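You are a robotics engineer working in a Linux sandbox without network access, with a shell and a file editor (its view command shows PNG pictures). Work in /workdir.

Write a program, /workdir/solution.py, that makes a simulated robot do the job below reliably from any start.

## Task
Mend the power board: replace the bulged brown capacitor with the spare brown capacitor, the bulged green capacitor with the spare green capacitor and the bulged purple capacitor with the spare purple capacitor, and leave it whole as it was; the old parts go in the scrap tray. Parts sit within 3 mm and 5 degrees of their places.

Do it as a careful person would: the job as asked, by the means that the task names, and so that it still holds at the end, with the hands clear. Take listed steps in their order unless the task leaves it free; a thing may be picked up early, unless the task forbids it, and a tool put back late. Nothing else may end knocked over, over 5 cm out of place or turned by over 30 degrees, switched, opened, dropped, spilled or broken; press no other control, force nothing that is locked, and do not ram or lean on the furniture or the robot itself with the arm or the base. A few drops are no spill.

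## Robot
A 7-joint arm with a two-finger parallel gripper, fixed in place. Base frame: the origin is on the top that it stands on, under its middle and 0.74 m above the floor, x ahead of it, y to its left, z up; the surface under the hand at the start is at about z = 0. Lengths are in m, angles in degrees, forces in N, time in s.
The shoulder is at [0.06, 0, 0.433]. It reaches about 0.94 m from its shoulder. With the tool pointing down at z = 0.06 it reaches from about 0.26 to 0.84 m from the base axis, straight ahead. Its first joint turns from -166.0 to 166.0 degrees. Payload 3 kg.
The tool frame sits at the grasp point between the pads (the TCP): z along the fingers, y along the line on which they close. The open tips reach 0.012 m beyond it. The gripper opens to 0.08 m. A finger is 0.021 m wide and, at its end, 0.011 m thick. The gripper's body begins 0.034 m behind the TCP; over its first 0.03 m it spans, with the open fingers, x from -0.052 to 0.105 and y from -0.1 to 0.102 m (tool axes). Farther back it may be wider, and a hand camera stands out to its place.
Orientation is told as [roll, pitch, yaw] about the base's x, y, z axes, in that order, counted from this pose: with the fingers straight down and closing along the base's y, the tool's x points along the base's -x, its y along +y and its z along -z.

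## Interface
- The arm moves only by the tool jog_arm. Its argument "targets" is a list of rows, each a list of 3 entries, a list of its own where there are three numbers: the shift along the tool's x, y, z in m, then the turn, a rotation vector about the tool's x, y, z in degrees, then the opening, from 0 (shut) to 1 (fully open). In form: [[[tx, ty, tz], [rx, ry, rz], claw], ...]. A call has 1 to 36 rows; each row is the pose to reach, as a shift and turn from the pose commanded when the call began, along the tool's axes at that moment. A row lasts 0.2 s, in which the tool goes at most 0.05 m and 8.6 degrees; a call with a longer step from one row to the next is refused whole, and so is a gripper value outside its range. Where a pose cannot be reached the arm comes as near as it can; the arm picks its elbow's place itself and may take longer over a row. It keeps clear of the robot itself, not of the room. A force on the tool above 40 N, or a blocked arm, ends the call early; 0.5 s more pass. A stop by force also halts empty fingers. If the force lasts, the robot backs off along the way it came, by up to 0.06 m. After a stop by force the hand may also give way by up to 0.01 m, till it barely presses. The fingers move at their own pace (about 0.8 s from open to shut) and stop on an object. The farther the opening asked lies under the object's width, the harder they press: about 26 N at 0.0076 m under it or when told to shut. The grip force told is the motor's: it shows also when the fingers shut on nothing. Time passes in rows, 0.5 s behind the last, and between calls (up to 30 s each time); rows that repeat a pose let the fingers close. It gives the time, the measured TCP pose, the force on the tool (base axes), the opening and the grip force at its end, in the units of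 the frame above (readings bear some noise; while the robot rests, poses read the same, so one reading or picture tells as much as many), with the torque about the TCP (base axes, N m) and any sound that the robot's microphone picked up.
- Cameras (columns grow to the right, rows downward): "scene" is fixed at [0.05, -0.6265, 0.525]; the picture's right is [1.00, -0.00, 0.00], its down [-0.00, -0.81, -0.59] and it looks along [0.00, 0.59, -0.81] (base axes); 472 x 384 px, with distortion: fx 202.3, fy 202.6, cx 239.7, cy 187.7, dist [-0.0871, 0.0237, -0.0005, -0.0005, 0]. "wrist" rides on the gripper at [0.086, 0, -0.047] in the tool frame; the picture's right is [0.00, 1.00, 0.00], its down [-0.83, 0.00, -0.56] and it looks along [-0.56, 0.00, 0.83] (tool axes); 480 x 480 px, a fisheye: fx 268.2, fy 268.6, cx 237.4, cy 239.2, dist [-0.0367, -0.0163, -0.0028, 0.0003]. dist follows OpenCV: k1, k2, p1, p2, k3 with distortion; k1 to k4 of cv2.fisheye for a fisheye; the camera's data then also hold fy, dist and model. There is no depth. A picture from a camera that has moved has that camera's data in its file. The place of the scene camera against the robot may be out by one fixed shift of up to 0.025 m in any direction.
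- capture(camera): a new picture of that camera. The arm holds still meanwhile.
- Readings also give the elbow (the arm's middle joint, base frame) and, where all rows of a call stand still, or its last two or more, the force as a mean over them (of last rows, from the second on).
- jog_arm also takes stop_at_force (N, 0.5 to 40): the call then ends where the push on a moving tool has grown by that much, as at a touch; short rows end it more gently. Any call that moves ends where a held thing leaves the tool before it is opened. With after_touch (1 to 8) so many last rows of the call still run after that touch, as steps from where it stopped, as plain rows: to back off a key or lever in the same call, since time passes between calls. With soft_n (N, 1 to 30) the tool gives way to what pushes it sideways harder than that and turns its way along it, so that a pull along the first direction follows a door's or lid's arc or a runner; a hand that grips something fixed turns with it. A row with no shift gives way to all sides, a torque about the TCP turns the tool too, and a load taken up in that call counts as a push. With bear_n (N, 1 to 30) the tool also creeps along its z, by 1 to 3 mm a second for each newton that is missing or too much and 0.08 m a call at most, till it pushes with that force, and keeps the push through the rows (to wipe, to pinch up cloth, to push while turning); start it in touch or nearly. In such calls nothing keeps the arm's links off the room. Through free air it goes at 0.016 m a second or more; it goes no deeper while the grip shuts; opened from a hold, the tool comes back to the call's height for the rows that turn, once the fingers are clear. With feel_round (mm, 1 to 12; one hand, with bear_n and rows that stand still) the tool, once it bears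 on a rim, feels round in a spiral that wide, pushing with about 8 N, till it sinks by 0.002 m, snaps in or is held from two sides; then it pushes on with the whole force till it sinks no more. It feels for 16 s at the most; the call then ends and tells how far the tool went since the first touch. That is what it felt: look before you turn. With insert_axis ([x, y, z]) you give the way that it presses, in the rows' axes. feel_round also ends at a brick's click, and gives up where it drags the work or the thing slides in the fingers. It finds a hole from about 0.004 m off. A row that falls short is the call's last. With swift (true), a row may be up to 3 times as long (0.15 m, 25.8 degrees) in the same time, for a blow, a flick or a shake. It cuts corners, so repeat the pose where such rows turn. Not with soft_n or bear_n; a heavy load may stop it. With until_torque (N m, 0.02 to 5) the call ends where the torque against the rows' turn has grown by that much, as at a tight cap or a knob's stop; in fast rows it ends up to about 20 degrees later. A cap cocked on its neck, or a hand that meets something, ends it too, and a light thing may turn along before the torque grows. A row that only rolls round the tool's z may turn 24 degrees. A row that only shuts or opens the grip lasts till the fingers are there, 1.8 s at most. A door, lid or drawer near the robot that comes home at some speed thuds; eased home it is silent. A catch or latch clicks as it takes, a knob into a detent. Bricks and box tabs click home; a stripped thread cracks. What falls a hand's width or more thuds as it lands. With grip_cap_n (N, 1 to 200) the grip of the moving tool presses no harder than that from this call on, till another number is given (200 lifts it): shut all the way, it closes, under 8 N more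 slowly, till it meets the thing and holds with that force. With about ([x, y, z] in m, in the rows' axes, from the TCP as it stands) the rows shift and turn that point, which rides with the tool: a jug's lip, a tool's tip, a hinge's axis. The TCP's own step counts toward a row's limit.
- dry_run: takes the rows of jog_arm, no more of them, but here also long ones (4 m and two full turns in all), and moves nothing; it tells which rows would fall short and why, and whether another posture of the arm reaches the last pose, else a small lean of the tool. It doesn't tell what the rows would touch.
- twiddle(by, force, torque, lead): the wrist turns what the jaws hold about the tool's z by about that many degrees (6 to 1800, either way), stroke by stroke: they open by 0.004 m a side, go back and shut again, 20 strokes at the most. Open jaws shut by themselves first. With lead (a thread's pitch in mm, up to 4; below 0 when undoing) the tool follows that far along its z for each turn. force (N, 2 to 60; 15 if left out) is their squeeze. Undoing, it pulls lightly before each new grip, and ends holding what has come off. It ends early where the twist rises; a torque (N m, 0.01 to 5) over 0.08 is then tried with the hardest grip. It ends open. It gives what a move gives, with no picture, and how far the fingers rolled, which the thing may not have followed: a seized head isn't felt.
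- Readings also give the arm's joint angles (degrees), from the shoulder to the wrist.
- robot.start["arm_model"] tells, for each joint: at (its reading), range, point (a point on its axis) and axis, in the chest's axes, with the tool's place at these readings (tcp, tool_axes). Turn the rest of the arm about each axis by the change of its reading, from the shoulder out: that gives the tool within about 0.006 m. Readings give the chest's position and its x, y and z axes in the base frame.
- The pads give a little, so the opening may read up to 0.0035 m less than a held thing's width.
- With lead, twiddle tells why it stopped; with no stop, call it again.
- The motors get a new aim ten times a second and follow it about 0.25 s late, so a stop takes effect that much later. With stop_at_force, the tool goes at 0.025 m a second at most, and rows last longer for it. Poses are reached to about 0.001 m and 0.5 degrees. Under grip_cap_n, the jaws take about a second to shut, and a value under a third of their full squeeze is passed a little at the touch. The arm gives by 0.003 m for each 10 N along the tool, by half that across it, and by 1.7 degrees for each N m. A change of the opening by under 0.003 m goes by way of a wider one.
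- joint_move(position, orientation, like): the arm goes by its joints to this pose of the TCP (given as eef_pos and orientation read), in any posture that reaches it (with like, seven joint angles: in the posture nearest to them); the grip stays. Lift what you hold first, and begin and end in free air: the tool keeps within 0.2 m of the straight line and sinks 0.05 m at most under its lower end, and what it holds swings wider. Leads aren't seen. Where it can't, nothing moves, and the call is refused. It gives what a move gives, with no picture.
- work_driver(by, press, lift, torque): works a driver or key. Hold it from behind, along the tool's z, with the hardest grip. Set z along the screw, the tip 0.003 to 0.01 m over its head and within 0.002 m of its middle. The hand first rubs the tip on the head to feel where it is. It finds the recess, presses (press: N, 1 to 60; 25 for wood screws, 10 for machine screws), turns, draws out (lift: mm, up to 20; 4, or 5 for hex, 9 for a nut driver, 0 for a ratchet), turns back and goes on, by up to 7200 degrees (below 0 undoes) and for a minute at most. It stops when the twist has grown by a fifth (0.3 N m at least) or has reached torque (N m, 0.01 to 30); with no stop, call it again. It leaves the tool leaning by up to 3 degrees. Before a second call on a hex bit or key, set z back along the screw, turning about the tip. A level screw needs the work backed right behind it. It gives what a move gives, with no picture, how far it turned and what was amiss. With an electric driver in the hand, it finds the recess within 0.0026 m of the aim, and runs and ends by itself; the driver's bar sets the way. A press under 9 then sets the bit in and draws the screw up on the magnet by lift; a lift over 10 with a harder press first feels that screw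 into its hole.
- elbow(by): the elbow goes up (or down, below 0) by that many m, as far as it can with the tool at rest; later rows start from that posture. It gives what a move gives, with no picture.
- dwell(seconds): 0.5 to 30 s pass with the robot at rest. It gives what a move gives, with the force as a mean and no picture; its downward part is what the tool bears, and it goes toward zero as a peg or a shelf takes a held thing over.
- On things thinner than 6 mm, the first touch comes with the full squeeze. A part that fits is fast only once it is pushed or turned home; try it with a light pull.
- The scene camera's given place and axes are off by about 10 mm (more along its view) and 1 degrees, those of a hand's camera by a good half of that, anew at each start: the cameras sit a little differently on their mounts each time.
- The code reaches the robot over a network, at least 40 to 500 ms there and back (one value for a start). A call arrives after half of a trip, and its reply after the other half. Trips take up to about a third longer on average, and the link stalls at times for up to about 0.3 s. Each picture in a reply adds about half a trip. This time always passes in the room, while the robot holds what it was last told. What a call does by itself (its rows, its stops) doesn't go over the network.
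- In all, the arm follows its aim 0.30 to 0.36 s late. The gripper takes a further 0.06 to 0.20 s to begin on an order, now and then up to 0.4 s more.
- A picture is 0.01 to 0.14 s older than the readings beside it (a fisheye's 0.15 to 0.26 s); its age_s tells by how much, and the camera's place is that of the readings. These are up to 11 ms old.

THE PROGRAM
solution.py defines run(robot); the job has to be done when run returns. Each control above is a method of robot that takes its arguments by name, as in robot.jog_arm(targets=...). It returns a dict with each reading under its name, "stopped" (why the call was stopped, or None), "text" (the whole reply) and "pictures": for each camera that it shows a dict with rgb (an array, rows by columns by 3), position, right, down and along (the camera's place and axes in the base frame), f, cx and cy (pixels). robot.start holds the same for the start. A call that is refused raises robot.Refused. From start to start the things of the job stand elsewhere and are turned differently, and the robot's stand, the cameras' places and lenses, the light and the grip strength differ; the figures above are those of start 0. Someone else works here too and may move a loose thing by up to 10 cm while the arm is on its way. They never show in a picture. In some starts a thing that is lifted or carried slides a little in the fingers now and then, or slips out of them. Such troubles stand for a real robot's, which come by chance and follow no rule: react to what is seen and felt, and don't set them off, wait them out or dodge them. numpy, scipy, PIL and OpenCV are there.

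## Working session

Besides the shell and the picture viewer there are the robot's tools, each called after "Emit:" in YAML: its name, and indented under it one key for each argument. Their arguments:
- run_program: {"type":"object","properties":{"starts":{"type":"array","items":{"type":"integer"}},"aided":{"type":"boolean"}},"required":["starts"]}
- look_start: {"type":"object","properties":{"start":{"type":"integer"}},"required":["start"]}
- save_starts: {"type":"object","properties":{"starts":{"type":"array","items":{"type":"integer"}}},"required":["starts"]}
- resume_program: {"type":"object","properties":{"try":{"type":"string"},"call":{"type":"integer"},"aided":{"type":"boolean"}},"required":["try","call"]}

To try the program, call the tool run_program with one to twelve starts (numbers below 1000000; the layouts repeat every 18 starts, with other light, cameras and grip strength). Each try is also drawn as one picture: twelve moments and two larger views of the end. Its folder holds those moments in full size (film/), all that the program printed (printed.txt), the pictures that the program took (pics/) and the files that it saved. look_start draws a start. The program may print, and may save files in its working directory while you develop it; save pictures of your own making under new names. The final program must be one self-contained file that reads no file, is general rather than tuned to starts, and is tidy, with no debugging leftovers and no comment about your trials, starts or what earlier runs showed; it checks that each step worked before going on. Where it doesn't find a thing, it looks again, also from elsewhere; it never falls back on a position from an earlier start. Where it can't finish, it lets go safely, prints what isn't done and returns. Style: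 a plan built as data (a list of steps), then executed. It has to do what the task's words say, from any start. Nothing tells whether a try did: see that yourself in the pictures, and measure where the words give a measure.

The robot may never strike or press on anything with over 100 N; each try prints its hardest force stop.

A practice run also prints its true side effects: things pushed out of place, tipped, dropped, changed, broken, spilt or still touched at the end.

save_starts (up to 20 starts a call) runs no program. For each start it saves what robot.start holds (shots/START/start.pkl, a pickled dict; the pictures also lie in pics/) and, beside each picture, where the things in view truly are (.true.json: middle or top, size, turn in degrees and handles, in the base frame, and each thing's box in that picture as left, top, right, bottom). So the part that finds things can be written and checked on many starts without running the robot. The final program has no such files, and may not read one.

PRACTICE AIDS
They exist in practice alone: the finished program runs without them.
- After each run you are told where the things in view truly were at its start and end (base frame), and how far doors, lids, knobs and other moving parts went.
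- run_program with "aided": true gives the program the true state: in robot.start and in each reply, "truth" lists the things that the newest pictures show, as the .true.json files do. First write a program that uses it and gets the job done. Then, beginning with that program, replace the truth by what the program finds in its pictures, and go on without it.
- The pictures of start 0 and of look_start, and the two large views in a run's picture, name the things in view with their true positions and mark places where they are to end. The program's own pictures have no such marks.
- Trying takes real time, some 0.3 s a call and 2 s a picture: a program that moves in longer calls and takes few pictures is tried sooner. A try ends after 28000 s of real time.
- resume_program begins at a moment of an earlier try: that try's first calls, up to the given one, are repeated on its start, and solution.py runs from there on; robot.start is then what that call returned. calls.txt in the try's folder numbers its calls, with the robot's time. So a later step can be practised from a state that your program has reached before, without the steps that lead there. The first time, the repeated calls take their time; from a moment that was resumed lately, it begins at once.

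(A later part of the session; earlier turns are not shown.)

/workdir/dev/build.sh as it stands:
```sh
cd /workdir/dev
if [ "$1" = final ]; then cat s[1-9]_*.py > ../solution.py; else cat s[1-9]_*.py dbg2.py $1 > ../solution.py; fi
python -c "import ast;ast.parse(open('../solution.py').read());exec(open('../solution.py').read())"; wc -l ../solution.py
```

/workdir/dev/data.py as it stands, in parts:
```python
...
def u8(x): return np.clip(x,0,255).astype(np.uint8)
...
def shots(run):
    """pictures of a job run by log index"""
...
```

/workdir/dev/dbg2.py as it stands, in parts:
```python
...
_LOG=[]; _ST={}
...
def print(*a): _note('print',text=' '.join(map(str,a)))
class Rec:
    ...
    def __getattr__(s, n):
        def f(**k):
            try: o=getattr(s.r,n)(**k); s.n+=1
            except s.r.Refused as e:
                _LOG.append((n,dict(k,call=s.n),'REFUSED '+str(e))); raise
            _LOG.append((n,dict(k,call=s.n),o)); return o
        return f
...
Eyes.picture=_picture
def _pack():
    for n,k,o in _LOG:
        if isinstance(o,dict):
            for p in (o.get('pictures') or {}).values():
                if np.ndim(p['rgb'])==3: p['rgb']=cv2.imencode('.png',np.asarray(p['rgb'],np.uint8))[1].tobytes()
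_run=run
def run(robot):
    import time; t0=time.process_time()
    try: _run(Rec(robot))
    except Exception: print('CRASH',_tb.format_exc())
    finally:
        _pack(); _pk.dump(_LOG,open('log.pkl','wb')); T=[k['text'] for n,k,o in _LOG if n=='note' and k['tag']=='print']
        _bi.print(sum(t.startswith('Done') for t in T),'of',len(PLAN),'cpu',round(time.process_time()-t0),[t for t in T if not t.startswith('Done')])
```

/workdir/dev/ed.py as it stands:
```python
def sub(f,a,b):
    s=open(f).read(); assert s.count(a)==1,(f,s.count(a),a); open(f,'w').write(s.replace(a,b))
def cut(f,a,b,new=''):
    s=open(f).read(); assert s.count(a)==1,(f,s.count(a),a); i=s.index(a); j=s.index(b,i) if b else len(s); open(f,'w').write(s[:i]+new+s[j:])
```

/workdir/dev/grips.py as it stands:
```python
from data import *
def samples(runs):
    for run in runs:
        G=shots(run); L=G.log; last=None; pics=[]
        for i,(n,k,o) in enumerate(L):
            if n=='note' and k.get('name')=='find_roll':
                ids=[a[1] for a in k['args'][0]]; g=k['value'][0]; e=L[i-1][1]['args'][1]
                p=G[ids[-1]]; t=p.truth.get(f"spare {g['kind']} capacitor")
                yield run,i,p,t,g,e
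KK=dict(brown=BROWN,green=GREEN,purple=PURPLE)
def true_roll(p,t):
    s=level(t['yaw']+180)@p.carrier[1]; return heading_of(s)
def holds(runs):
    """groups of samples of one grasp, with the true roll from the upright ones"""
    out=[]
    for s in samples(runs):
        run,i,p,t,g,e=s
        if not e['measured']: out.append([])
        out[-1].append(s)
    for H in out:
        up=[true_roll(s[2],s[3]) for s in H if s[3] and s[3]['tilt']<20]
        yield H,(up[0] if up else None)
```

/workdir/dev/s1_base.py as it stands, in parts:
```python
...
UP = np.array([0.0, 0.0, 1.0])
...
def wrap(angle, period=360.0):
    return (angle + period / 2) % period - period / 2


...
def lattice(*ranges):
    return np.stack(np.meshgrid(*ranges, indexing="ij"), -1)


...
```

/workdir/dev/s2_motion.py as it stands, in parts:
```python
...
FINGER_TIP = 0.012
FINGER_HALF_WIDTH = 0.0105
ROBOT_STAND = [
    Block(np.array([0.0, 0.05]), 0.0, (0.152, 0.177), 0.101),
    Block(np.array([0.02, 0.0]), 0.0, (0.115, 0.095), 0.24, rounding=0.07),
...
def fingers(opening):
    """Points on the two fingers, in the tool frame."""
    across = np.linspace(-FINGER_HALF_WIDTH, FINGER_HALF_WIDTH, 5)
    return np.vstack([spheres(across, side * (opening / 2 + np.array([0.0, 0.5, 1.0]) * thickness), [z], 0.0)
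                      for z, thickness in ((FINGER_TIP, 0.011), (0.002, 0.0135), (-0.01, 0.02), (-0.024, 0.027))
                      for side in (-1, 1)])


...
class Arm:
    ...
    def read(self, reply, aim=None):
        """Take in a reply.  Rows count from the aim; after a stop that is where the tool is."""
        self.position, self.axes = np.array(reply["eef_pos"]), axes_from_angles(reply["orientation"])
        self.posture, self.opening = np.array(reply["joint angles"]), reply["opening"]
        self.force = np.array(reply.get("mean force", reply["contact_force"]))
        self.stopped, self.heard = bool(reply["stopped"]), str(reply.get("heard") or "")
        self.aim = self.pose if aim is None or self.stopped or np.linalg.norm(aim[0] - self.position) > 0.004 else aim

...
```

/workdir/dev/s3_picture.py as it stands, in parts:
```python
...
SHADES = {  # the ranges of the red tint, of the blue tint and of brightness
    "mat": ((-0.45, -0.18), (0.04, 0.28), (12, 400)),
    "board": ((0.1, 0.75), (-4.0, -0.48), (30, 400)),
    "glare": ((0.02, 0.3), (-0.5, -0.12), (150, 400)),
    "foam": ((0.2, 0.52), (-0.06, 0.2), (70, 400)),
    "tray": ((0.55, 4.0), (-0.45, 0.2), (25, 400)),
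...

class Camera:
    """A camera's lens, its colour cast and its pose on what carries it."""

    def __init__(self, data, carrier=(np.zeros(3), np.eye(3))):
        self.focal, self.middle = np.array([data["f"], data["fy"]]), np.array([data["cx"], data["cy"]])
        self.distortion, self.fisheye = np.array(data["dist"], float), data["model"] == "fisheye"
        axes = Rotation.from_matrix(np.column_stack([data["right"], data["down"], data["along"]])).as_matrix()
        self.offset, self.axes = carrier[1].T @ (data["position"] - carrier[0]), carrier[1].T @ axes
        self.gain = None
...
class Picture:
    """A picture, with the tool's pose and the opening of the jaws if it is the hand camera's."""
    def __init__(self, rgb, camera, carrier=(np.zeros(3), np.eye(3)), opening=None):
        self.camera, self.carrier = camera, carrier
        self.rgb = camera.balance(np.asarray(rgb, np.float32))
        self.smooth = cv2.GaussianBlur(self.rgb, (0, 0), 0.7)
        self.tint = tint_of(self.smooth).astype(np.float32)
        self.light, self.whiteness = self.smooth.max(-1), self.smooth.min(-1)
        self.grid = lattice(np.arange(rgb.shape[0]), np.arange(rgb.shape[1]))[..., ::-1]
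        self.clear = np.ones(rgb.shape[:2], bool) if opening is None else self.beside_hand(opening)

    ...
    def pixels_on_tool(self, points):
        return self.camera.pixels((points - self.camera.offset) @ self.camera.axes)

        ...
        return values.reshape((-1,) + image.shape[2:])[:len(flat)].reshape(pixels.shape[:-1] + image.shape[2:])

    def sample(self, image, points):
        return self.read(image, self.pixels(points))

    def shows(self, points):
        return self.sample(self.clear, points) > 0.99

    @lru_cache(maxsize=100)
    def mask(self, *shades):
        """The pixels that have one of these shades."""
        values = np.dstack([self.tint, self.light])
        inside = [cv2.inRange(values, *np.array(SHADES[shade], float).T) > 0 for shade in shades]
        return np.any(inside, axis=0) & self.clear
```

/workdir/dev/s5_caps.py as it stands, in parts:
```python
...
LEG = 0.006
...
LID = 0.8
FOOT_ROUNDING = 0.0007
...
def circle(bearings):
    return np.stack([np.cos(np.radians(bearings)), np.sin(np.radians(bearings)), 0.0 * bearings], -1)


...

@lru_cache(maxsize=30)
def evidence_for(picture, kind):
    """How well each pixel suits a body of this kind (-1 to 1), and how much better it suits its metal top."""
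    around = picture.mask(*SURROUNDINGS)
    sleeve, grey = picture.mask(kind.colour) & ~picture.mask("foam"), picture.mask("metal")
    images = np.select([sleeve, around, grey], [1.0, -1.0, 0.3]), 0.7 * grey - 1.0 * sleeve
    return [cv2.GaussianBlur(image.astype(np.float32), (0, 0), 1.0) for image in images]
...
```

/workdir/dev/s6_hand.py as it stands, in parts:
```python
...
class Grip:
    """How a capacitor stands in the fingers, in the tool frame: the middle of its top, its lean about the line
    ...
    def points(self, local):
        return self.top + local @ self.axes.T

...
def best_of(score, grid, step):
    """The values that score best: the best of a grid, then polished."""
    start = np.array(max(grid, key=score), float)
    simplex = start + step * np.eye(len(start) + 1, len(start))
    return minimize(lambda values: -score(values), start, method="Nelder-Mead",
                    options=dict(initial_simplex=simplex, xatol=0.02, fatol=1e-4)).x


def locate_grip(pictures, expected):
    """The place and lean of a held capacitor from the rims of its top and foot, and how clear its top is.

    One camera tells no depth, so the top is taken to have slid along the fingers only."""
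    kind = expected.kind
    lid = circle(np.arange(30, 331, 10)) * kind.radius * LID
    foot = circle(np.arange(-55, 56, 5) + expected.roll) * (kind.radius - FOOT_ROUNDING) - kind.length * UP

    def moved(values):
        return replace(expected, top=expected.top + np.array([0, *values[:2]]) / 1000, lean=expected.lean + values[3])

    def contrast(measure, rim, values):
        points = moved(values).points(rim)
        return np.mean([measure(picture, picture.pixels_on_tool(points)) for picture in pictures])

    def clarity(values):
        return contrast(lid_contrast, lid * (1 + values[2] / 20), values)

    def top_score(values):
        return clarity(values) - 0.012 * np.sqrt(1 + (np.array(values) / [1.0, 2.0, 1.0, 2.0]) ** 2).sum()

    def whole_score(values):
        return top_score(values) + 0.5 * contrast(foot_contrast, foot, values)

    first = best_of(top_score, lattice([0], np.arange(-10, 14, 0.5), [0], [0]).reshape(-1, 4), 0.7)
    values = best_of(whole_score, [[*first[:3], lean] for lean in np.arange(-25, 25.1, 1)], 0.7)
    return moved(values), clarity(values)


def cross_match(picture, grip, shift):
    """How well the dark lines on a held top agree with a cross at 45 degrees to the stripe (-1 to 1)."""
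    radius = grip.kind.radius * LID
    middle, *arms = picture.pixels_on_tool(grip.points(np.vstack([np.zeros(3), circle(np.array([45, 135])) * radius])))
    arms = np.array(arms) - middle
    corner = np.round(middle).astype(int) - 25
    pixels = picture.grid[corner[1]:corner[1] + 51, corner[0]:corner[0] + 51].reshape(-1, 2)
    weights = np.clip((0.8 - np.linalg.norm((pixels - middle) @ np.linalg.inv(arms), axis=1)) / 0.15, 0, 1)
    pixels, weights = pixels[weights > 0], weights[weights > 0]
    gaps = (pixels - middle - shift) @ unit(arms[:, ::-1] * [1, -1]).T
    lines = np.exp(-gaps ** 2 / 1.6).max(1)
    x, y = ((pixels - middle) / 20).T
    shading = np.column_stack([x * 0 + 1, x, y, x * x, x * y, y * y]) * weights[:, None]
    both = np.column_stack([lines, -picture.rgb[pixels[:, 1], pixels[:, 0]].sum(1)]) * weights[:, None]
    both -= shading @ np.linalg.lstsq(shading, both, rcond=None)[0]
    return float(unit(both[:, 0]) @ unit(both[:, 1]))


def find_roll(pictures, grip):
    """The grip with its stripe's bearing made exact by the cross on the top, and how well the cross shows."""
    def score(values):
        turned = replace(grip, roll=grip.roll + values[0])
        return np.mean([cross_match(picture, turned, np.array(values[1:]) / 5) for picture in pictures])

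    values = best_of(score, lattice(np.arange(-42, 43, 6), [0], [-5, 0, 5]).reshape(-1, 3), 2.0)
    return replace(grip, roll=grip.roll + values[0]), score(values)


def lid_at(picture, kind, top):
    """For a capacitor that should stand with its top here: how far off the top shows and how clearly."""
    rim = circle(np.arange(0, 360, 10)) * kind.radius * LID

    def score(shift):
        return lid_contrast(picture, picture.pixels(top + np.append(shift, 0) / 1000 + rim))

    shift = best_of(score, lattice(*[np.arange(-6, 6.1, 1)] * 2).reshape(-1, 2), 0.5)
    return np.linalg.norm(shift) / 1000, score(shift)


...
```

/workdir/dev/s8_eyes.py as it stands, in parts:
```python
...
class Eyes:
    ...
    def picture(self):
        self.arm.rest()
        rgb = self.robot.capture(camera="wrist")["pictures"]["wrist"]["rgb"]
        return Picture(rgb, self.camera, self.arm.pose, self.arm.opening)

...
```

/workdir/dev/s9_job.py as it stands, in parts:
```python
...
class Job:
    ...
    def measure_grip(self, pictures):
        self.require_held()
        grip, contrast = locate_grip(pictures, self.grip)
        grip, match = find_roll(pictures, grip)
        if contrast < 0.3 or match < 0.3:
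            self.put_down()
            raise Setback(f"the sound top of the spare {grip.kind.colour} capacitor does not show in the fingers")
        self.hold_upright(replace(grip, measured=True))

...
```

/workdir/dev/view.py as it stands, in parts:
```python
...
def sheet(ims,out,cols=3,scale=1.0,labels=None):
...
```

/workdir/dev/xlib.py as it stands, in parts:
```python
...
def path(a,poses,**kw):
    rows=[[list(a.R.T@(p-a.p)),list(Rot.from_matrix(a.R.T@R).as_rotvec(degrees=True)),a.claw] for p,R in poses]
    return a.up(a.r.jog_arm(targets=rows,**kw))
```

```bash
cd /workdir/dev; cat > /tmp/e.py <<'E'
import sys; sys.path.insert(0,'/workdir/dev')
from ed import *
sub('s2_motion.py','''                      for z, thickness in ((FINGER_TIP, 0.011), (0.002, 0.0135), (-0.01, 0.02), (-0.024, 0.027))
                      for side in (-1, 1)])''','''                      for z, thickness in FINGER_PROFILE for side in (-1, 1)])''')
sub('s2_motion.py','''FINGER_HALF_WIDTH = 0.0105
''','''FINGER_HALF_WIDTH = 0.0105
FINGER_PROFILE = ((FINGER_TIP, 0.011), (0.002, 0.012), (-0.0035, 0.022), (-0.012, 0.022), (-0.024, 0.027))
''')
sub('s3_picture.py','''        self.grid = lattice(np.arange(rgb.shape[0]), np.arange(rgb.shape[1]))[..., ::-1]
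''','''        self.grid, self.masks, self.evidence = pixel_grid(*rgb.shape[:2]), {}, {}
''')
sub('s3_picture.py','''class Camera:''','''@lru_cache
def pixel_grid(rows, columns):
    return lattice(np.arange(rows), np.arange(columns))[..., ::-1]


class Camera:''')
sub('s3_picture.py','''    @lru_cache(maxsize=100)
    def mask(self, *shades):
        """The pixels that have one of these shades."""
        values = np.dstack([self.tint, self.light])
        inside = [cv2.inRange(values, *np.array(SHADES[shade], float).T) > 0 for shade in shades]
        return np.any(inside, axis=0) & self.clear
''','''    def mask(self, *shades):
        """The pixels that have one of these shades."""
        if shades not in self.masks:
            values = np.dstack([self.tint, self.light])
            inside = [cv2.inRange(values, *np.array(SHADES[shade], float).T) > 0 for shade in shades]
            self.masks[shades] = np.any(inside, axis=0) & self.clear
        return self.masks[shades]
''')
sub('s3_picture.py','self.grid, self.masks, self.evidence = pixel_grid(*rgb.shape[:2]), {}, {}','self.grid, self.masks = pixel_grid(*rgb.shape[:2]), {}')
sub('s5_caps.py','@lru_cache(maxsize=30)\ndef evidence_for','@lru_cache(maxsize=4)\ndef evidence_for')
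sub('dbg2.py',"""            _LOG.append((n,dict(k,call=s.n),o)); return o""","""            _LOG.append((n,dict(k,call=s.n),_packed(o))); return o""")
cut('dbg2.py','def _pack():','_run=run','''def _packed(o):
    if not isinstance(o,dict) or not o.get('pictures'): return o
    return dict(o,pictures={c:dict(p,rgb=cv2.imencode('.png',np.asarray(p['rgb'],np.uint8))[1].tobytes()) for c,p in o['pictures'].items()})
''')
sub('dbg2.py','_pack(); _pk.dump','import resource; _pk.dump')
sub('dbg2.py',"round(time.process_time()-t0),","round(time.process_time()-t0),'MB',resource.getrusage(0).ru_maxrss//1000,")
E
python /tmp/e.py; sh build.sh; python tr.py 032_start9 -q | grep -n -A12 -B25 "does not show"
```

```text
1915 ../solution.py
70-261 >>> Done: seat the spare brown capacitor
71-262 == take_out_old (green)
72-272   c205 t321 jog_a  [346.4  86.1  65. ] [ 0  0 -4] F [0.  0.8 0.5] op15.2 pop 
73-276     find_holes ([346.   86.1  29.8] 0.902)
74-277 == scrap_old (green)
75-288 == inspect ((bulged green) [489.3 174.9  31. ])
76-297     fit_can (can(green [471.1 156.2  12.1] 49) 0.556)
77-299 >>> Done: put the bulged green capacitor in the scrap tray
78-300 == take_spare (green)
79-301 == pick_up ((spare green))
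80-302 == find_stripe ((spare green))
81-318     fit_can (can(green [576.3  40.7  25.6] U) 0.573)
82-319     stripe_of [-344.6  938.8    0. ]
83-332     fit_can (can(green [576.3  40.4  25.6] U) 0.675)
84-336 == lever_out (([589.6  40.8  35.9] (3, 3)))
85-342 == stand_spare_up (green)
86-345     locate_grip (grip([-0.   0.2 -3.7] l2.3 r161.9) 0.605)
87-346     find_roll (grip([-0.   0.2 -3.7] l2.3 r158.3) 0.811)
88-347 == turn_spare_for_socket (green)
89-349 == seat_spare (green)
90-350 == plug (board ((0.046 0.002)) (180))
91-358     locate_grip (grip([-0.  -0.  -2.6] l0.7 r158.3) 0.367)
92-359     find_roll (grip([-0.  -0.  -2.6] l0.7 r204.4) 0.203)
93-360 == put_down ()
94-361   dry: would fall short: row 1 (row 1: the arm would meet the robot's body; short by 0.125 m and 85.0 degrees; another posture of the arm reaches the last po
95:370 >>> the sound top of the spare green capacitor does not show in the fingers
96-371 == recover ()
97-374 == take_spare (green)
98-375 == pick_up ((spare green))
99-376 == inspect ((spare green) [290.3 -73.7  12.3])
100-386     fit_can (can(green [289.9 -80.9   8. ] 91) 0.819)
101-394     fit_can (can(green [290.3 -82.    8. ] -89) 0.783)
102-399 == stand_spare_up (green)
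103-400 == lay_at_edge ()
104-410 == take_by_top ((spare green))
105-411 == find_stripe ((spare green))
106-422     fit_can (can(green [319.8 -76.4   8.1] -88) 0.668)
107-423     stripe_of [ 444.9   19.4 -895.4]
```

```bash
cd /workdir/dev; cat > t.py <<'E'
from data import *
G=shots('032_start9')
ids=[i for i in G.ids if 340<i<360]; print(ids)
ims=[u8(G[i].rgb) for i in ids]
sheet([cv2.resize(im[240:440,140:340],None,fx=2.4,fy=2.4,interpolation=cv2.INTER_CUBIC) for im in ims[-2:]]+ims[-1:],'../v/a.png',3)
E
python t.py; python tr.py 032_start9 330 361
```

```text
[344, 357]
331   capture
332     fit_can (can(green [576.3  40.4  25.6] U) 0.675)
333   c254 t387 jog_a  [576.   39.9  65.5] [ 0  0 92] F [-0.2 -0.4  0.2] op23.9  
334   c255 t389 jog_a {'stop_at_force': 4.0} [576.5  40.2  35.4] [ 0  0 92] F [ 0.1 -0.2  0.6] op23.9  
335   c256 t390 jog_a  [576.4  40.3  35.3] [ 0  0 92] F [ 0.6  0.3 -0.1] op15.0  
336 == lever_out (([589.6  40.8  35.9] (3, 3)))
337   c257 t393 jog_a  [590.1  41.1  37.1] [32  0 92] F [1.4 0.4 2.1] op16.0  
338   c258 t396 jog_a  [589.4  40.7  57.8] [33  0 92] F [ 0.3 -0.4 -0.7] op14.9  
340   capture
341   c261 t400 jog_a  [576.   39.8  80.2] [ 0  0 92] F [ 0.3  0.7 -0.7] op15.0  
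342 == stand_spare_up (green)
344   capture
345     locate_grip (grip([-0.   0.2 -3.7] l2.3 r161.9) 0.605)
346     find_roll (grip([-0.   0.2 -3.7] l2.3 r158.3) 0.811)
347 == turn_spare_for_socket (green)
349 == seat_spare (green)
350 == plug (board ((0.046 0.002)) (180))
352   c266 t406 joint  [589.5  40.6 109.4] [ 0  0 92] F [ 0.7 -0.7  0.4] op15.0  
353   c267 t408 joint  [360.7  89.7 125.8] [  0  -2 154] F [ 0.1  0.3 -0.1] op15.0  
354   c268 t410 joint  [345.9  86.1  96.4] [  0  -2 154] F [0.1 0.4 1.1] op15.0  
357   capture
358     locate_grip (grip([-0.  -0.  -2.6] l0.7 r158.3) 0.367)
359     find_roll (grip([-0.  -0.  -2.6] l0.7 r204.4) 0.203)
360 == put_down ()
361   dry: would fall short: row 1 (row 1: the arm would meet the robot's body; short by 0.125 m and 85.0 degrees; another posture of the arm reaches the last po
```

View /workdir/v/a.png

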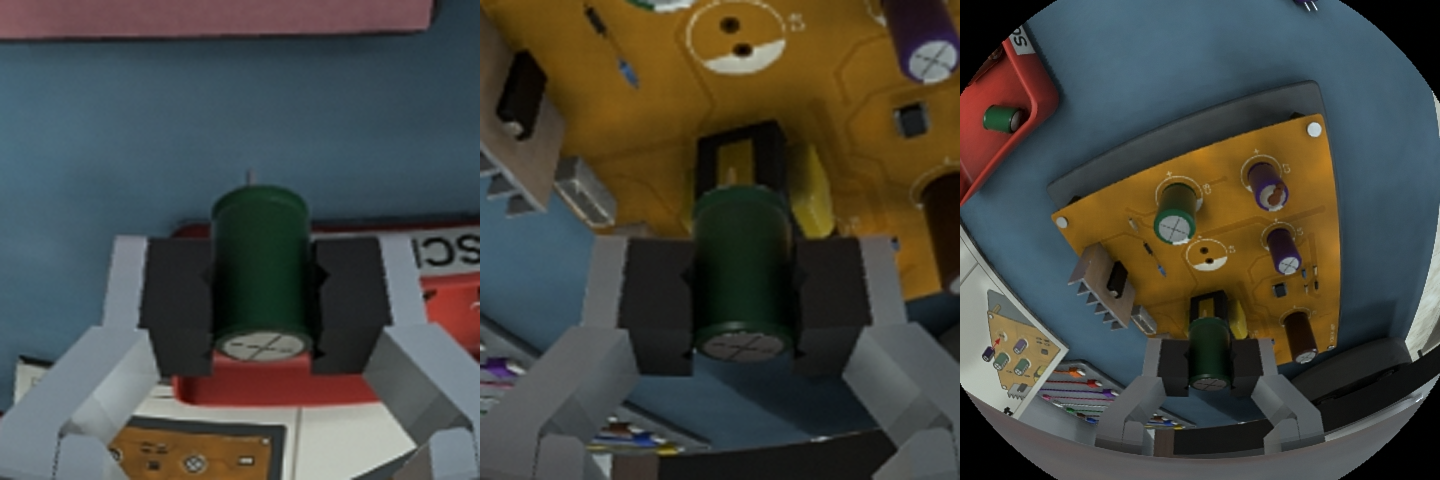

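```bash
cd /workdir/dev; cat > gripset.py <<'E'
from grips import *
def G_(e): return Grip(KK[e['kind']],e['top'],e['lean'],e['roll'],e['measured'])
def save(runs,f):
    out=[]
    for run in runs:
        G=shots(run); L=G.log
        for H,r in holds([run]):
            for (_,i,p,t,g,e) in H:
                pics=[G[a[1]] for a in L[i][1]['args'][0]]
                out.append((run,i,e,g,r,L[i-1][1]['value'][1],L[i][1]['value'][1],[(cv2.imencode('.png',u8(p.rgb/p.camera.gain+0.5))[1],p.camera.__dict__,p.carrier,p.opening) for p in pics]))
    pickle.dump(out,open(f,'wb'))
def load(*fs):
    for f in fs:
        for run,i,e,g,r,c,m,pics in pickle.load(open(f,'rb')):
            P=[]
            for rgb,cd,carrier,op in pics:
                cam=Camera.__new__(Camera); cam.__dict__.update(cd); P.append(Picture(cv2.imdecode(rgb,1),cam,carrier,op))
            yield run,i,G_(e),G_(g),r,c,m,P
E
cat > t.py <<'E'
from gripset import *
save(['029_start2','029_start5','029_start7','029_start9','032_start9','032_start6','032_start0','032_start4'],'../v/g1.pkl')
for run,i,e,g,r,c,m,P in load('../v/g1.pkl'):
    print(run,i,e.kind.colour[0],len(P),'M' if e.measured else '-',np.round(e.top*1000,1),np.round(g.top*1000,1),f'l{g.lean:.1f} err {wrap(g.roll-(r if r is not None else np.nan)):.1f} c{c:.2f} m{m:.2f}')
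E
python t.py
```

```text
029_start2 230 b 1 - [-3.2 -0.  -3.5] [-3.2  0.1 -6. ] l-0.8 err -88.9 c0.57 m0.89
029_start2 275 b 1 M [-3.2  0.1 -6. ] [-3.2  0.2 -5.9] l-1.1 err -89.1 c0.60 m0.90
029_start2 280 b 2 M [-3.2  0.2 -5.9] [-3.2  0.2 -6. ] l-1.1 err -89.2 c0.60 m0.90
029_start2 290 b 1 M [-3.2  0.2 -6. ] [-3.2  0.1 -6. ] l-0.9 err -89.4 c0.60 m0.90
029_start2 300 b 1 M [-3.2  0.1 -6. ] [-3.2  0.1 -6. ] l-1.0 err -89.3 c0.63 m0.90
029_start2 310 b 1 M [-3.2  0.1 -6. ] [-3.2  0.2 -6. ] l-1.0 err -89.4 c0.62 m0.90
029_start2 320 b 1 M [-3.2  0.2 -6. ] [-3.2  0.1 -6. ] l-1.1 err -89.3 c0.62 m0.90
029_start2 330 b 1 M [-3.2  0.1 -6. ] [-3.2  0.1 -6. ] l-1.1 err -89.4 c0.62 m0.90
029_start2 340 b 1 M [-3.2  0.1 -6. ] [-3.2  0.1 -6. ] l-1.0 err -89.4 c0.61 m0.90
029_start2 444 b 1 - [-3.3  0.  -3.6] [-3.3  0.1 -5.1] l-0.7 err 1.8 c0.59 m0.89
029_start2 458 b 1 M [-3.3  0.1 -5.1] [-3.3  0.1 -5.2] l-1.0 err 1.8 c0.63 m0.88
029_start2 463 b 2 M [-3.3  0.1 -5.2] [-3.3  0.1 -5.2] l-1.0 err 1.7 c0.62 m0.89
029_start2 571 g 1 - [ 0.7 -0.  -3.4] [ 0.7  0.2 -4.1] l-1.7 err 1.1 c0.59 m0.87
029_start2 584 g 1 M [ 0.7  0.2 -4.1] [ 0.7  0.2 -1.7] l-1.0 err -0.9 c0.57 m0.89
029_start2 589 g 2 M [ 0.7  0.2 -1.7] [ 0.7  0.2 -1.8] l-1.4 err -0.9 c0.58 m0.90
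029_start2 709 p 1 - [-5.7 -0.  -3.1] [-5.7  0.2 -3.9] l-0.1 err 0.7 c0.57 m0.88
029_start2 723 p 1 M [-5.7  0.2 -3.9] [-5.7  0.1 -3.9] l-1.2 err -0.1 c0.59 m0.88
029_start2 728 p 2 M [-5.7  0.1 -3.9] [-5.7  0.1 -3.9] l-1.3 err -0.0 c0.57 m0.88
029_start5 203 b 1 - [-3.7  0.  -2.9] [-3.7  0.  -3.5] l0.6 err -1.7 c0.63 m0.89
029_start5 219 b 1 M [-3.7  0.  -3.5] [-3.7 -0.1 -1.9] l-0.6 err -1.1 c0.61 m0.86
029_start5 224 b 2 M [-3.7 -0.1 -1.9] [-3.7 -0.1 -1.9] l-0.7 err -1.1 c0.62 m0.86
029_start5 350 g 1 - [-4.3 -0.  -3.5] [-4.3  0.3 -4.8] l-0.8 err 0.1 c0.61 m0.92
029_start5 364 g 1 M [-4.3  0.3 -4.8] [-4.3 -0.  -4.6] l-2.4 err -0.3 c0.56 m0.91
029_start5 369 g 2 M [-4.3 -0.  -4.6] [-4.3  0.  -4.7] l-2.5 err -0.4 c0.57 m0.90
029_start5 489 p 1 - [-5.7 -0.  -3.8] [-5.7  0.1 -3.9] l0.6 err -0.5 c0.61 m0.87
029_start5 503 p 1 M [-5.7  0.1 -3.9] [-5.7 -0.  -4. ] l0.1 err -0.7 c0.61 m0.89
029_start5 508 p 2 M [-5.7 -0.  -4. ] [-5.7 -0.  -3.9] l-0.1 err -0.6 c0.60 m0.89
029_start7 190 b 1 - [-3.   0.  -2.9] [-3.  -0.1 -3.6] l-0.0 err -1.0 c0.63 m0.83
029_start7 212 b 1 M [-3.  -0.1 -3.6] [-3.   0.  -3.6] l-0.6 err -0.8 c0.67 m0.82
029_start7 217 b 2 M [-3.   0.  -3.6] [-3.  -0.  -3.5] l-0.6 err -0.9 c0.66 m0.83
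029_start7 261 b 1 - [ 0.1 -0.  -2.2] [ 0.1 -0.1 -2.3] l0.6 err 0.6 c0.63 m0.81
029_start7 274 b 1 M [ 0.1 -0.1 -2.3] [ 0.1 -0.1 -2.2] l0.7 err 0.6 c0.62 m0.80
029_start7 279 b 2 M [ 0.1 -0.1 -2.2] [ 0.1 -0.1 -2.2] l0.7 err 0.5 c0.61 m0.79
029_start7 401 g 1 - [-4.3 -0.  -2.9] [-4.3  0.1 -3.5] l0.5 err -1.0 c0.61 m0.84
029_start7 422 g 1 M [-4.3  0.1 -3.5] [-4.3  0.1 -3.6] l-0.3 err -0.9 c0.64 m0.84
029_start7 427 g 2 M [-4.3  0.1 -3.6] [-4.3  0.1 -3.7] l-0.2 err -1.0 c0.65 m0.84
029_start7 463 g 1 - [ 1.3  0.  -2.8] [ 1.3 -0.1 -3. ] l-0.0 err -0.8 c0.51 m0.85
029_start7 474 g 1 M [ 1.3 -0.1 -3. ] [ 1.3 -0.1 -3.2] l0.5 err -0.3 c0.58 m0.84
029_start7 479 g 2 M [ 1.3 -0.1 -3.2] [ 1.3 -0.2 -3.2] l0.4 err -0.2 c0.58 m0.84
029_start7 607 p 1 - [-6.3  0.  -3.2] [-6.3 -0.1 -4.3] l1.0 err -1.2 c0.60 m0.88
029_start7 621 p 1 M [-6.3 -0.1 -4.3] [-6.3 -0.  -4.2] l0.4 err -0.8 c0.59 m0.83
029_start7 626 p 2 M [-6.3 -0.  -4.2] [-6.3 -0.  -4.2] l0.3 err -0.7 c0.61 m0.83
029_start9 204 b 1 - [-3.3 -0.  -2.6] [-3.3  0.1 -4. ] l-0.1 err -0.0 c0.63 m0.84
029_start9 221 b 1 M [-3.3  0.1 -4. ] [-3.3  0.1 -4. ] l-0.0 err 0.0 c0.59 m0.85
029_start9 226 b 2 M [-3.3  0.1 -4. ] [-3.3  0.1 -4. ] l-0.2 err -0.1 c0.61 m0.85
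029_start9 327 g 1 - [-0.1  0.  -3.2] [-0.1 -0.  -3.9] l0.1 err 0.2 c0.68 m0.81
029_start9 380 g 1 M [-0.1 -0.  -3.9] [-0.1  0.  -3.8] l-0.5 err 0.3 c0.60 m0.84
029_start9 385 g 2 M [-0.1  0.  -3.8] [-0.1  0.1 -3.8] l-0.8 err 0.4 c0.59 m0.83
029_start9 421 g 1 - [ 0.4 -0.  -2.8] [ 0.4  0.  -2.6] l-0.2 err 1.3 c0.57 m0.82
029_start9 433 g 1 M [ 0.4  0.  -2.6] [ 0.4 -0.  -2.6] l-0.1 err 1.2 c0.59 m0.84
029_start9 438 g 2 M [ 0.4 -0.  -2.6] [ 0.4  0.  -2.6] l-0.3 err 1.2 c0.60 m0.84
029_start9 555 p 1 - [-5.7  0.  -2.3] [-5.7  0.1 -3.5] l0.6 err -1.9 c0.59 m0.88
029_start9 569 p 1 M [-5.7  0.1 -3.5] [-5.7  0.2 -3.5] l0.7 err -0.3 c0.63 m0.88
029_start9 574 p 2 M [-5.7  0.2 -3.5] [-5.7  0.1 -3.5] l0.2 err -0.2 c0.61 m0.87
032_start9 221 b 1 - [-3.2 -0.  -2.7] [-3.2  0.2 -4. ] l-0.3 err -1.2 c0.63 m0.83
032_start9 239 b 1 M [-3.2  0.2 -4. ] [-3.2  0.2 -3.9] l-0.7 err -0.6 c0.58 m0.82
032_start9 244 b 2 M [-3.2  0.2 -3.9] [-3.2  0.1 -3.9] l-0.9 err -0.5 c0.60 m0.81
032_start9 346 g 1 - [-0.   0.  -2.8] [-0.   0.2 -3.7] l2.3 err 0.3 c0.61 m0.81
032_start9 359 g 1 M [-0.   0.2 -3.7] [-0.  -0.  -2.6] l0.7 err 46.4 c0.37 m0.20
032_start9 443 g 1 - [-4.1 -0.  -2.8] [-4.1  0.2 -3.7] l0.2 err -0.3 c0.59 m0.82
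032_start9 457 g 1 M [-4.1  0.2 -3.7] [-4.1  0.2 -3.6] l0.6 err -0.4 c0.54 m0.82
032_start9 462 g 2 M [-4.1  0.2 -3.6] [-4.1  0.2 -3.6] l-0.1 err -0.3 c0.55 m0.83
032_start9 579 p 1 - [-5.8 -0.  -3.3] [-5.8  0.2 -4. ] l0.3 err -1.5 c0.60 m0.83
032_start9 593 p 1 M [-5.8  0.2 -4. ] [-5.8  0.3 -4.1] l1.1 err -1.2 c0.62 m0.85
032_start9 598 p 2 M [-5.8  0.3 -4.1] [-5.8  0.2 -4.1] l0.4 err -1.1 c0.61 m0.84
032_start6 203 b 1 - [-3.1 -0.  -3.5] [-3.1  0.1 -3.1] l-0.4 err -0.5 c0.51 m0.95
032_start6 219 b 1 M [-3.1  0.1 -3.1] [-3.1  0.  -2.7] l-1.9 err -0.8 c0.44 m0.94
032_start6 224 b 2 M [-3.1  0.  -2.7] [-3.1  0.1 -2.7] l-1.9 err -0.8 c0.43 m0.94
032_start6 340 g 1 - [-4.2 -0.  -3.2] [-4.2  0.2 -3.1] l-0.4 err -0.8 c0.53 m0.90
032_start6 354 g 1 M [-4.2  0.2 -3.1] [-4.2 -0.1 -2.9] l-1.1 err -1.0 c0.42 m0.87
032_start6 359 g 2 M [-4.2 -0.1 -2.9] [-4.2 -0.1 -2.9] l-1.4 err -1.0 c0.44 m0.87
032_start6 485 p 1 - [-5.9  0.  -2.1] [-5.9  0.1 -3.2] l0.5 err -0.7 c0.49 m0.93
032_start6 499 p 1 M [-5.9  0.1 -3.2] [-5.9  0.2 -3.3] l-0.2 err -0.5 c0.53 m0.92
032_start6 504 p 2 M [-5.9  0.2 -3.3] [-5.9  0.2 -3.3] l-0.6 err -0.2 c0.54 m0.92
032_start0 191 b 1 - [-2.9  0.  -3. ] [-2.9  0.1 -3. ] l-0.7 err 1.0 c0.62 m0.83
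032_start0 205 b 1 M [-2.9  0.1 -3. ] [-2.9  0.  -2.9] l-1.1 err 0.9 c0.60 m0.83
032_start0 210 b 2 M [-2.9  0.  -2.9] [-2.9 -0.  -2.9] l-1.2 err 0.9 c0.62 m0.83
032_start0 330 g 1 - [-4.5 -0.  -2.9] [-4.5 -0.  -3.8] l0.2 err 0.8 c0.60 m0.55
032_start0 350 g 1 M [-4.5 -0.  -3.8] [-4.5 -0.  -3.7] l-0.7 err 0.8 c0.54 m0.55
032_start0 355 g 2 M [-4.5 -0.  -3.7] [-4.5 -0.  -3.1] l-1.1 err 0.8 c0.40 m0.54
032_start0 391 g 1 - [ 0.4  0.  -3.1] [ 0.4 -0.  -3.1] l-0.6 err -0.1 c0.54 m0.88
032_start0 402 g 1 M [ 0.4 -0.  -3.1] [ 0.4  0.  -3.1] l-0.8 err -0.3 c0.57 m0.88
032_start0 407 g 2 M [ 0.4  0.  -3.1] [ 0.4  0.  -3.2] l-0.6 err -0.2 c0.58 m0.89
032_start0 526 p 1 - [-5.5  0.  -3.1] [-5.5  0.1 -4.6] l0.5 err 1.1 c0.61 m0.88
032_start0 540 p 1 M [-5.5  0.1 -4.6] [-5.5 -0.1 -4.6] l-0.6 err 0.6 c0.57 m0.88
032_start0 545 p 2 M [-5.5 -0.1 -4.6] [-5.5 -0.  -4.6] l-0.8 err 0.6 c0.58 m0.88
032_start4 202 b 1 - [-3.5  0.  -3. ] [-3.5  0.2 -2.6] l1.0 err 3.2 c0.58 m0.92
032_start4 222 b 1 M [-3.5  0.2 -2.6] [-3.5  0.2  0.7] l2.6 err -0.9 c0.59 m0.83
032_start4 227 b 2 M [-3.5  0.2  0.7] [-3.5  0.2  0.8] l2.7 err -0.9 c0.59 m0.82
032_start4 349 g 1 - [-4.   0.  -3.1] [-4.   0.2 -4.2] l-0.8 err 0.6 c0.59 m0.92
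032_start4 370 g 1 M [-4.   0.2 -4.2] [-4.   0.2 -4.3] l-1.2 err 0.6 c0.62 m0.92
032_start4 375 g 2 M [-4.   0.2 -4.3] [-4.   0.1 -4.3] l-1.2 err 0.6 c0.61 m0.92
032_start4 412 g 1 - [ 0.4 -0.  -3.1] [ 0.4  0.2 -2.7] l-0.8 err 0.3 c0.55 m0.93
032_start4 424 g 1 M [ 0.4  0.2 -2.7] [ 0.4  0.2 -2.7] l2.0 err -0.7 c0.60 m0.94
032_start4 429 g 2 M [ 0.4  0.2 -2.7] [ 0.4  0.2 -2.8] l0.4 err -0.0 c0.61 m0.95
032_start4 548 p 1 - [-5.6  0.  -2.8] [-5.6  0.2 -3.8] l0.0 err 1.2 c0.54 m0.90
032_start4 562 p 1 M [-5.6  0.2 -3.8] [-5.6  0.1 -4.5] l-2.5 err 0.2 c0.38 m0.90
032_start4 567 p 2 M [-5.6  0.1 -4.5] [-5.6  0.1 -4.4] l-3.2 err 0.2 c0.47 m0.88
```

```bash
cd /workdir/dev; cp s6_hand.py /tmp/s6_old.py; cat > /tmp/e.py <<'E'
import sys; sys.path.insert(0,'/workdir/dev')
from ed import *
s=open('s6_hand.py').read()
i=s.index('def locate_grip('); j=s.index('def cross_match('); k=s.index('def find_roll('); l=s.index('def lid_at(')
cross=s[j:k].replace('def cross_match(picture, grip, shift):','def cross_match(picture, grip, shift=0.0):')
new='''def locate_grip(pictures, expected):
    """The place and lean of a held capacitor from its top and the rim of its foot, and how clear the top's rim is.

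    One camera tells no depth, so the top is taken to have slid along the fingers only."""
    kind = expected.kind
    lid = circle(np.arange(30, 331, 10)) * kind.radius * LID
    foot = circle(np.arange(-55, 56, 5)) * (kind.radius - FOOT_ROUNDING) - kind.length * UP

    def moved(values):
        return replace(expected, top=expected.top + np.array([0, *values[:2]]) / 1000, lean=expected.lean + values[3],
                       roll=expected.roll + 3 * values[4])

    def contrast(measure, points):
        return np.mean([measure(picture, picture.pixels_on_tool(points)) for picture in pictures])

    def clarity(values):
        return contrast(lid_contrast, moved(values).points(lid * (1 + values[2] / 20)))

    def top_score(values):
        return (clarity(values) + 0.3 * np.mean([cross_match(picture, moved(values)) for picture in pictures])
                - 0.012 * np.sqrt(1 + (np.array(values[:4]) / [1.0, 2.0, 1.0, 2.0]) ** 2).sum())

    def whole_score(values):
        return top_score(values) + 0.5 * contrast(foot_contrast, replace(moved(values), roll=0.0).points(foot))

    first = best_of(top_score, lattice([0], np.arange(-10, 14, 0.5), [0], [0], np.arange(-12, 13, 4)).reshape(-1, 5), 0.7)
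    values = best_of(whole_score, [[*first[:3], lean, first[4]] for lean in np.arange(-25, 25.1, 1)], 0.7)
    return replace(moved(values), roll=expected.roll), clarity(values)


'''
open('s6_hand.py','w').write(s[:i]+cross+new+s[k:])
E
python /tmp/e.py; cat > t.py <<'E'
from gripset import *
import time
for run,i,e,g,r,c,m,P in load('../v/g1.pkl'):
    t=time.time(); g2,c2=locate_grip(P,e); g2,m2=find_roll(P,g2); t=time.time()-t
    foot=lambda g:g.points(-(g.kind.length+LEG)*UP)*1000
    d=foot(g2)-foot(g)
    if np.abs(d).max()>0.3 or abs(g2.roll-g.roll)>0.7 or i%20==0: print(run,i,e.kind.colour[0],len(P),'M' if e.measured else '-',np.round(g.top*1000,1),np.round(g2.top*1000,1),np.round(d,1),f'l{g.lean:.1f} {g2.lean:.1f} err {wrap(g.roll-r):.1f} {wrap(g2.roll-r):.1f} c{c:.2f} {c2:.2f} m{m:.2f} {m2:.2f} t{t:.1f}')
E
python t.py
```

```text
029_start2 230 b 1 - [-3.2  0.1 -6. ] [-3.2  0.1 -6.1] [ 0.3  0.  -0.1] l-0.8 -0.4 err -88.9 -88.8 c0.57 0.55 m0.89 0.90 t0.6
029_start2 280 b 2 M [-3.2  0.2 -6. ] [-3.2  0.1 -6.1] [ 0.2 -0.1 -0.1] l-1.1 -0.8 err -89.2 -89.2 c0.60 0.59 m0.90 0.90 t1.0
029_start2 300 b 1 M [-3.2  0.1 -6. ] [-3.2  0.1 -6.1] [ 0.3 -0.  -0.1] l-1.0 -0.6 err -89.3 -89.2 c0.63 0.62 m0.90 0.90 t0.5
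029_start2 320 b 1 M [-3.2  0.1 -6. ] [-3.2  0.1 -6.1] [ 0.2  0.  -0.1] l-1.1 -0.7 err -89.3 -89.3 c0.62 0.62 m0.90 0.90 t0.5
029_start2 340 b 1 M [-3.2  0.1 -6. ] [-3.2  0.1 -6.1] [ 0.2 -0.  -0.1] l-1.0 -0.7 err -89.4 -89.3 c0.61 0.61 m0.90 0.90 t0.6
029_start5 364 g 1 M [-4.3 -0.  -4.6] [-4.3 -0.  -4.8] [ 0.3  0.  -0.2] l-2.4 -1.8 err -0.3 -0.1 c0.56 0.54 m0.91 0.91 t0.5
029_start9 221 b 1 M [-3.3  0.1 -4. ] [-3.3  0.1 -4.2] [ 0.3 -0.  -0.2] l-0.0 0.5 err 0.0 -0.2 c0.59 0.58 m0.85 0.86 t0.6
029_start9 226 b 2 M [-3.3  0.1 -4. ] [-3.3  0.1 -4.2] [ 0.3 -0.  -0.1] l-0.2 0.3 err -0.1 -0.2 c0.61 0.60 m0.85 0.85 t1.0
029_start9 380 g 1 M [-0.1  0.  -3.8] [-0.1  0.1 -3.9] [ 0.1  0.  -0.1] l-0.5 -0.3 err 0.3 0.3 c0.60 0.58 m0.84 0.83 t0.6
032_start9 239 b 1 M [-3.2  0.2 -3.9] [-3.2  0.2 -4. ] [ 0.3  0.  -0.1] l-0.7 -0.2 err -0.6 -0.8 c0.58 0.56 m0.82 0.83 t0.6
032_start9 244 b 2 M [-3.2  0.1 -3.9] [-3.2  0.2 -4. ] [ 0.3  0.1 -0.1] l-0.9 -0.5 err -0.5 -0.7 c0.60 0.58 m0.81 0.82 t1.2
032_start9 359 g 1 M [-0.  -0.  -2.6] [-0.   0.2 -3.7] [ 2.2  0.2 -1.2] l0.7 4.7 err 46.4 -0.8 c0.37 0.52 m0.20 0.78 t0.5
032_start9 457 g 1 M [-4.1  0.2 -3.6] [-4.1  0.3 -3.7] [-0.3  0.  -0.1] l0.6 -0.0 err -0.4 -0.2 c0.54 0.52 m0.82 0.83 t0.6
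032_start6 219 b 1 M [-3.1  0.  -2.7] [-3.1  0.1 -3. ] [ 0.5  0.1 -0.2] l-1.9 -1.1 err -0.8 -0.9 c0.44 0.41 m0.94 0.94 t0.6
032_start6 224 b 2 M [-3.1  0.1 -2.7] [-3.1  0.1 -2.9] [ 0.3 -0.  -0.2] l-1.9 -1.4 err -0.8 -0.8 c0.43 0.41 m0.94 0.94 t1.0
032_start6 340 g 1 - [-4.2  0.2 -3.1] [-4.2  0.1 -3.2] [ 0.3 -0.  -0.1] l-0.4 0.1 err -0.8 -0.8 c0.53 0.52 m0.90 0.90 t0.6
032_start6 354 g 1 M [-4.2 -0.1 -2.9] [-4.2  0.1 -3.2] [ 0.4  0.2 -0.3] l-1.1 -0.5 err -1.0 -0.8 c0.42 0.35 m0.87 0.92 t0.6
032_start6 359 g 2 M [-4.2 -0.1 -2.9] [-4.2  0.1 -3.2] [ 0.3  0.2 -0.3] l-1.4 -0.8 err -1.0 -0.9 c0.44 0.40 m0.87 0.91 t1.1
032_start0 540 p 1 M [-5.5 -0.1 -4.6] [-5.5 -0.1 -4.7] [ 0.3  0.1 -0.2] l-0.6 0.1 err 0.6 0.5 c0.57 0.55 m0.88 0.88 t0.5
032_start0 545 p 2 M [-5.5 -0.  -4.6] [-5.5 -0.  -4.7] [ 0.3  0.  -0.2] l-0.8 -0.1 err 0.6 0.5 c0.58 0.56 m0.88 0.88 t0.9
032_start4 548 p 1 - [-5.6  0.2 -3.8] [-5.6  0.2 -4. ] [ 0.3 -0.  -0.2] l0.0 0.8 err 1.2 1.8 c0.54 0.53 m0.90 0.91 t0.5
```

```bash
cd /workdir/dev; python - <<'E'
from ed import *
sub('s9_job.py','if contrast < 0.3 or match < 0.3:','if contrast < 0.2 or match < 0.3:')
E
sh build.sh
```

```text
1916 ../solution.py
```

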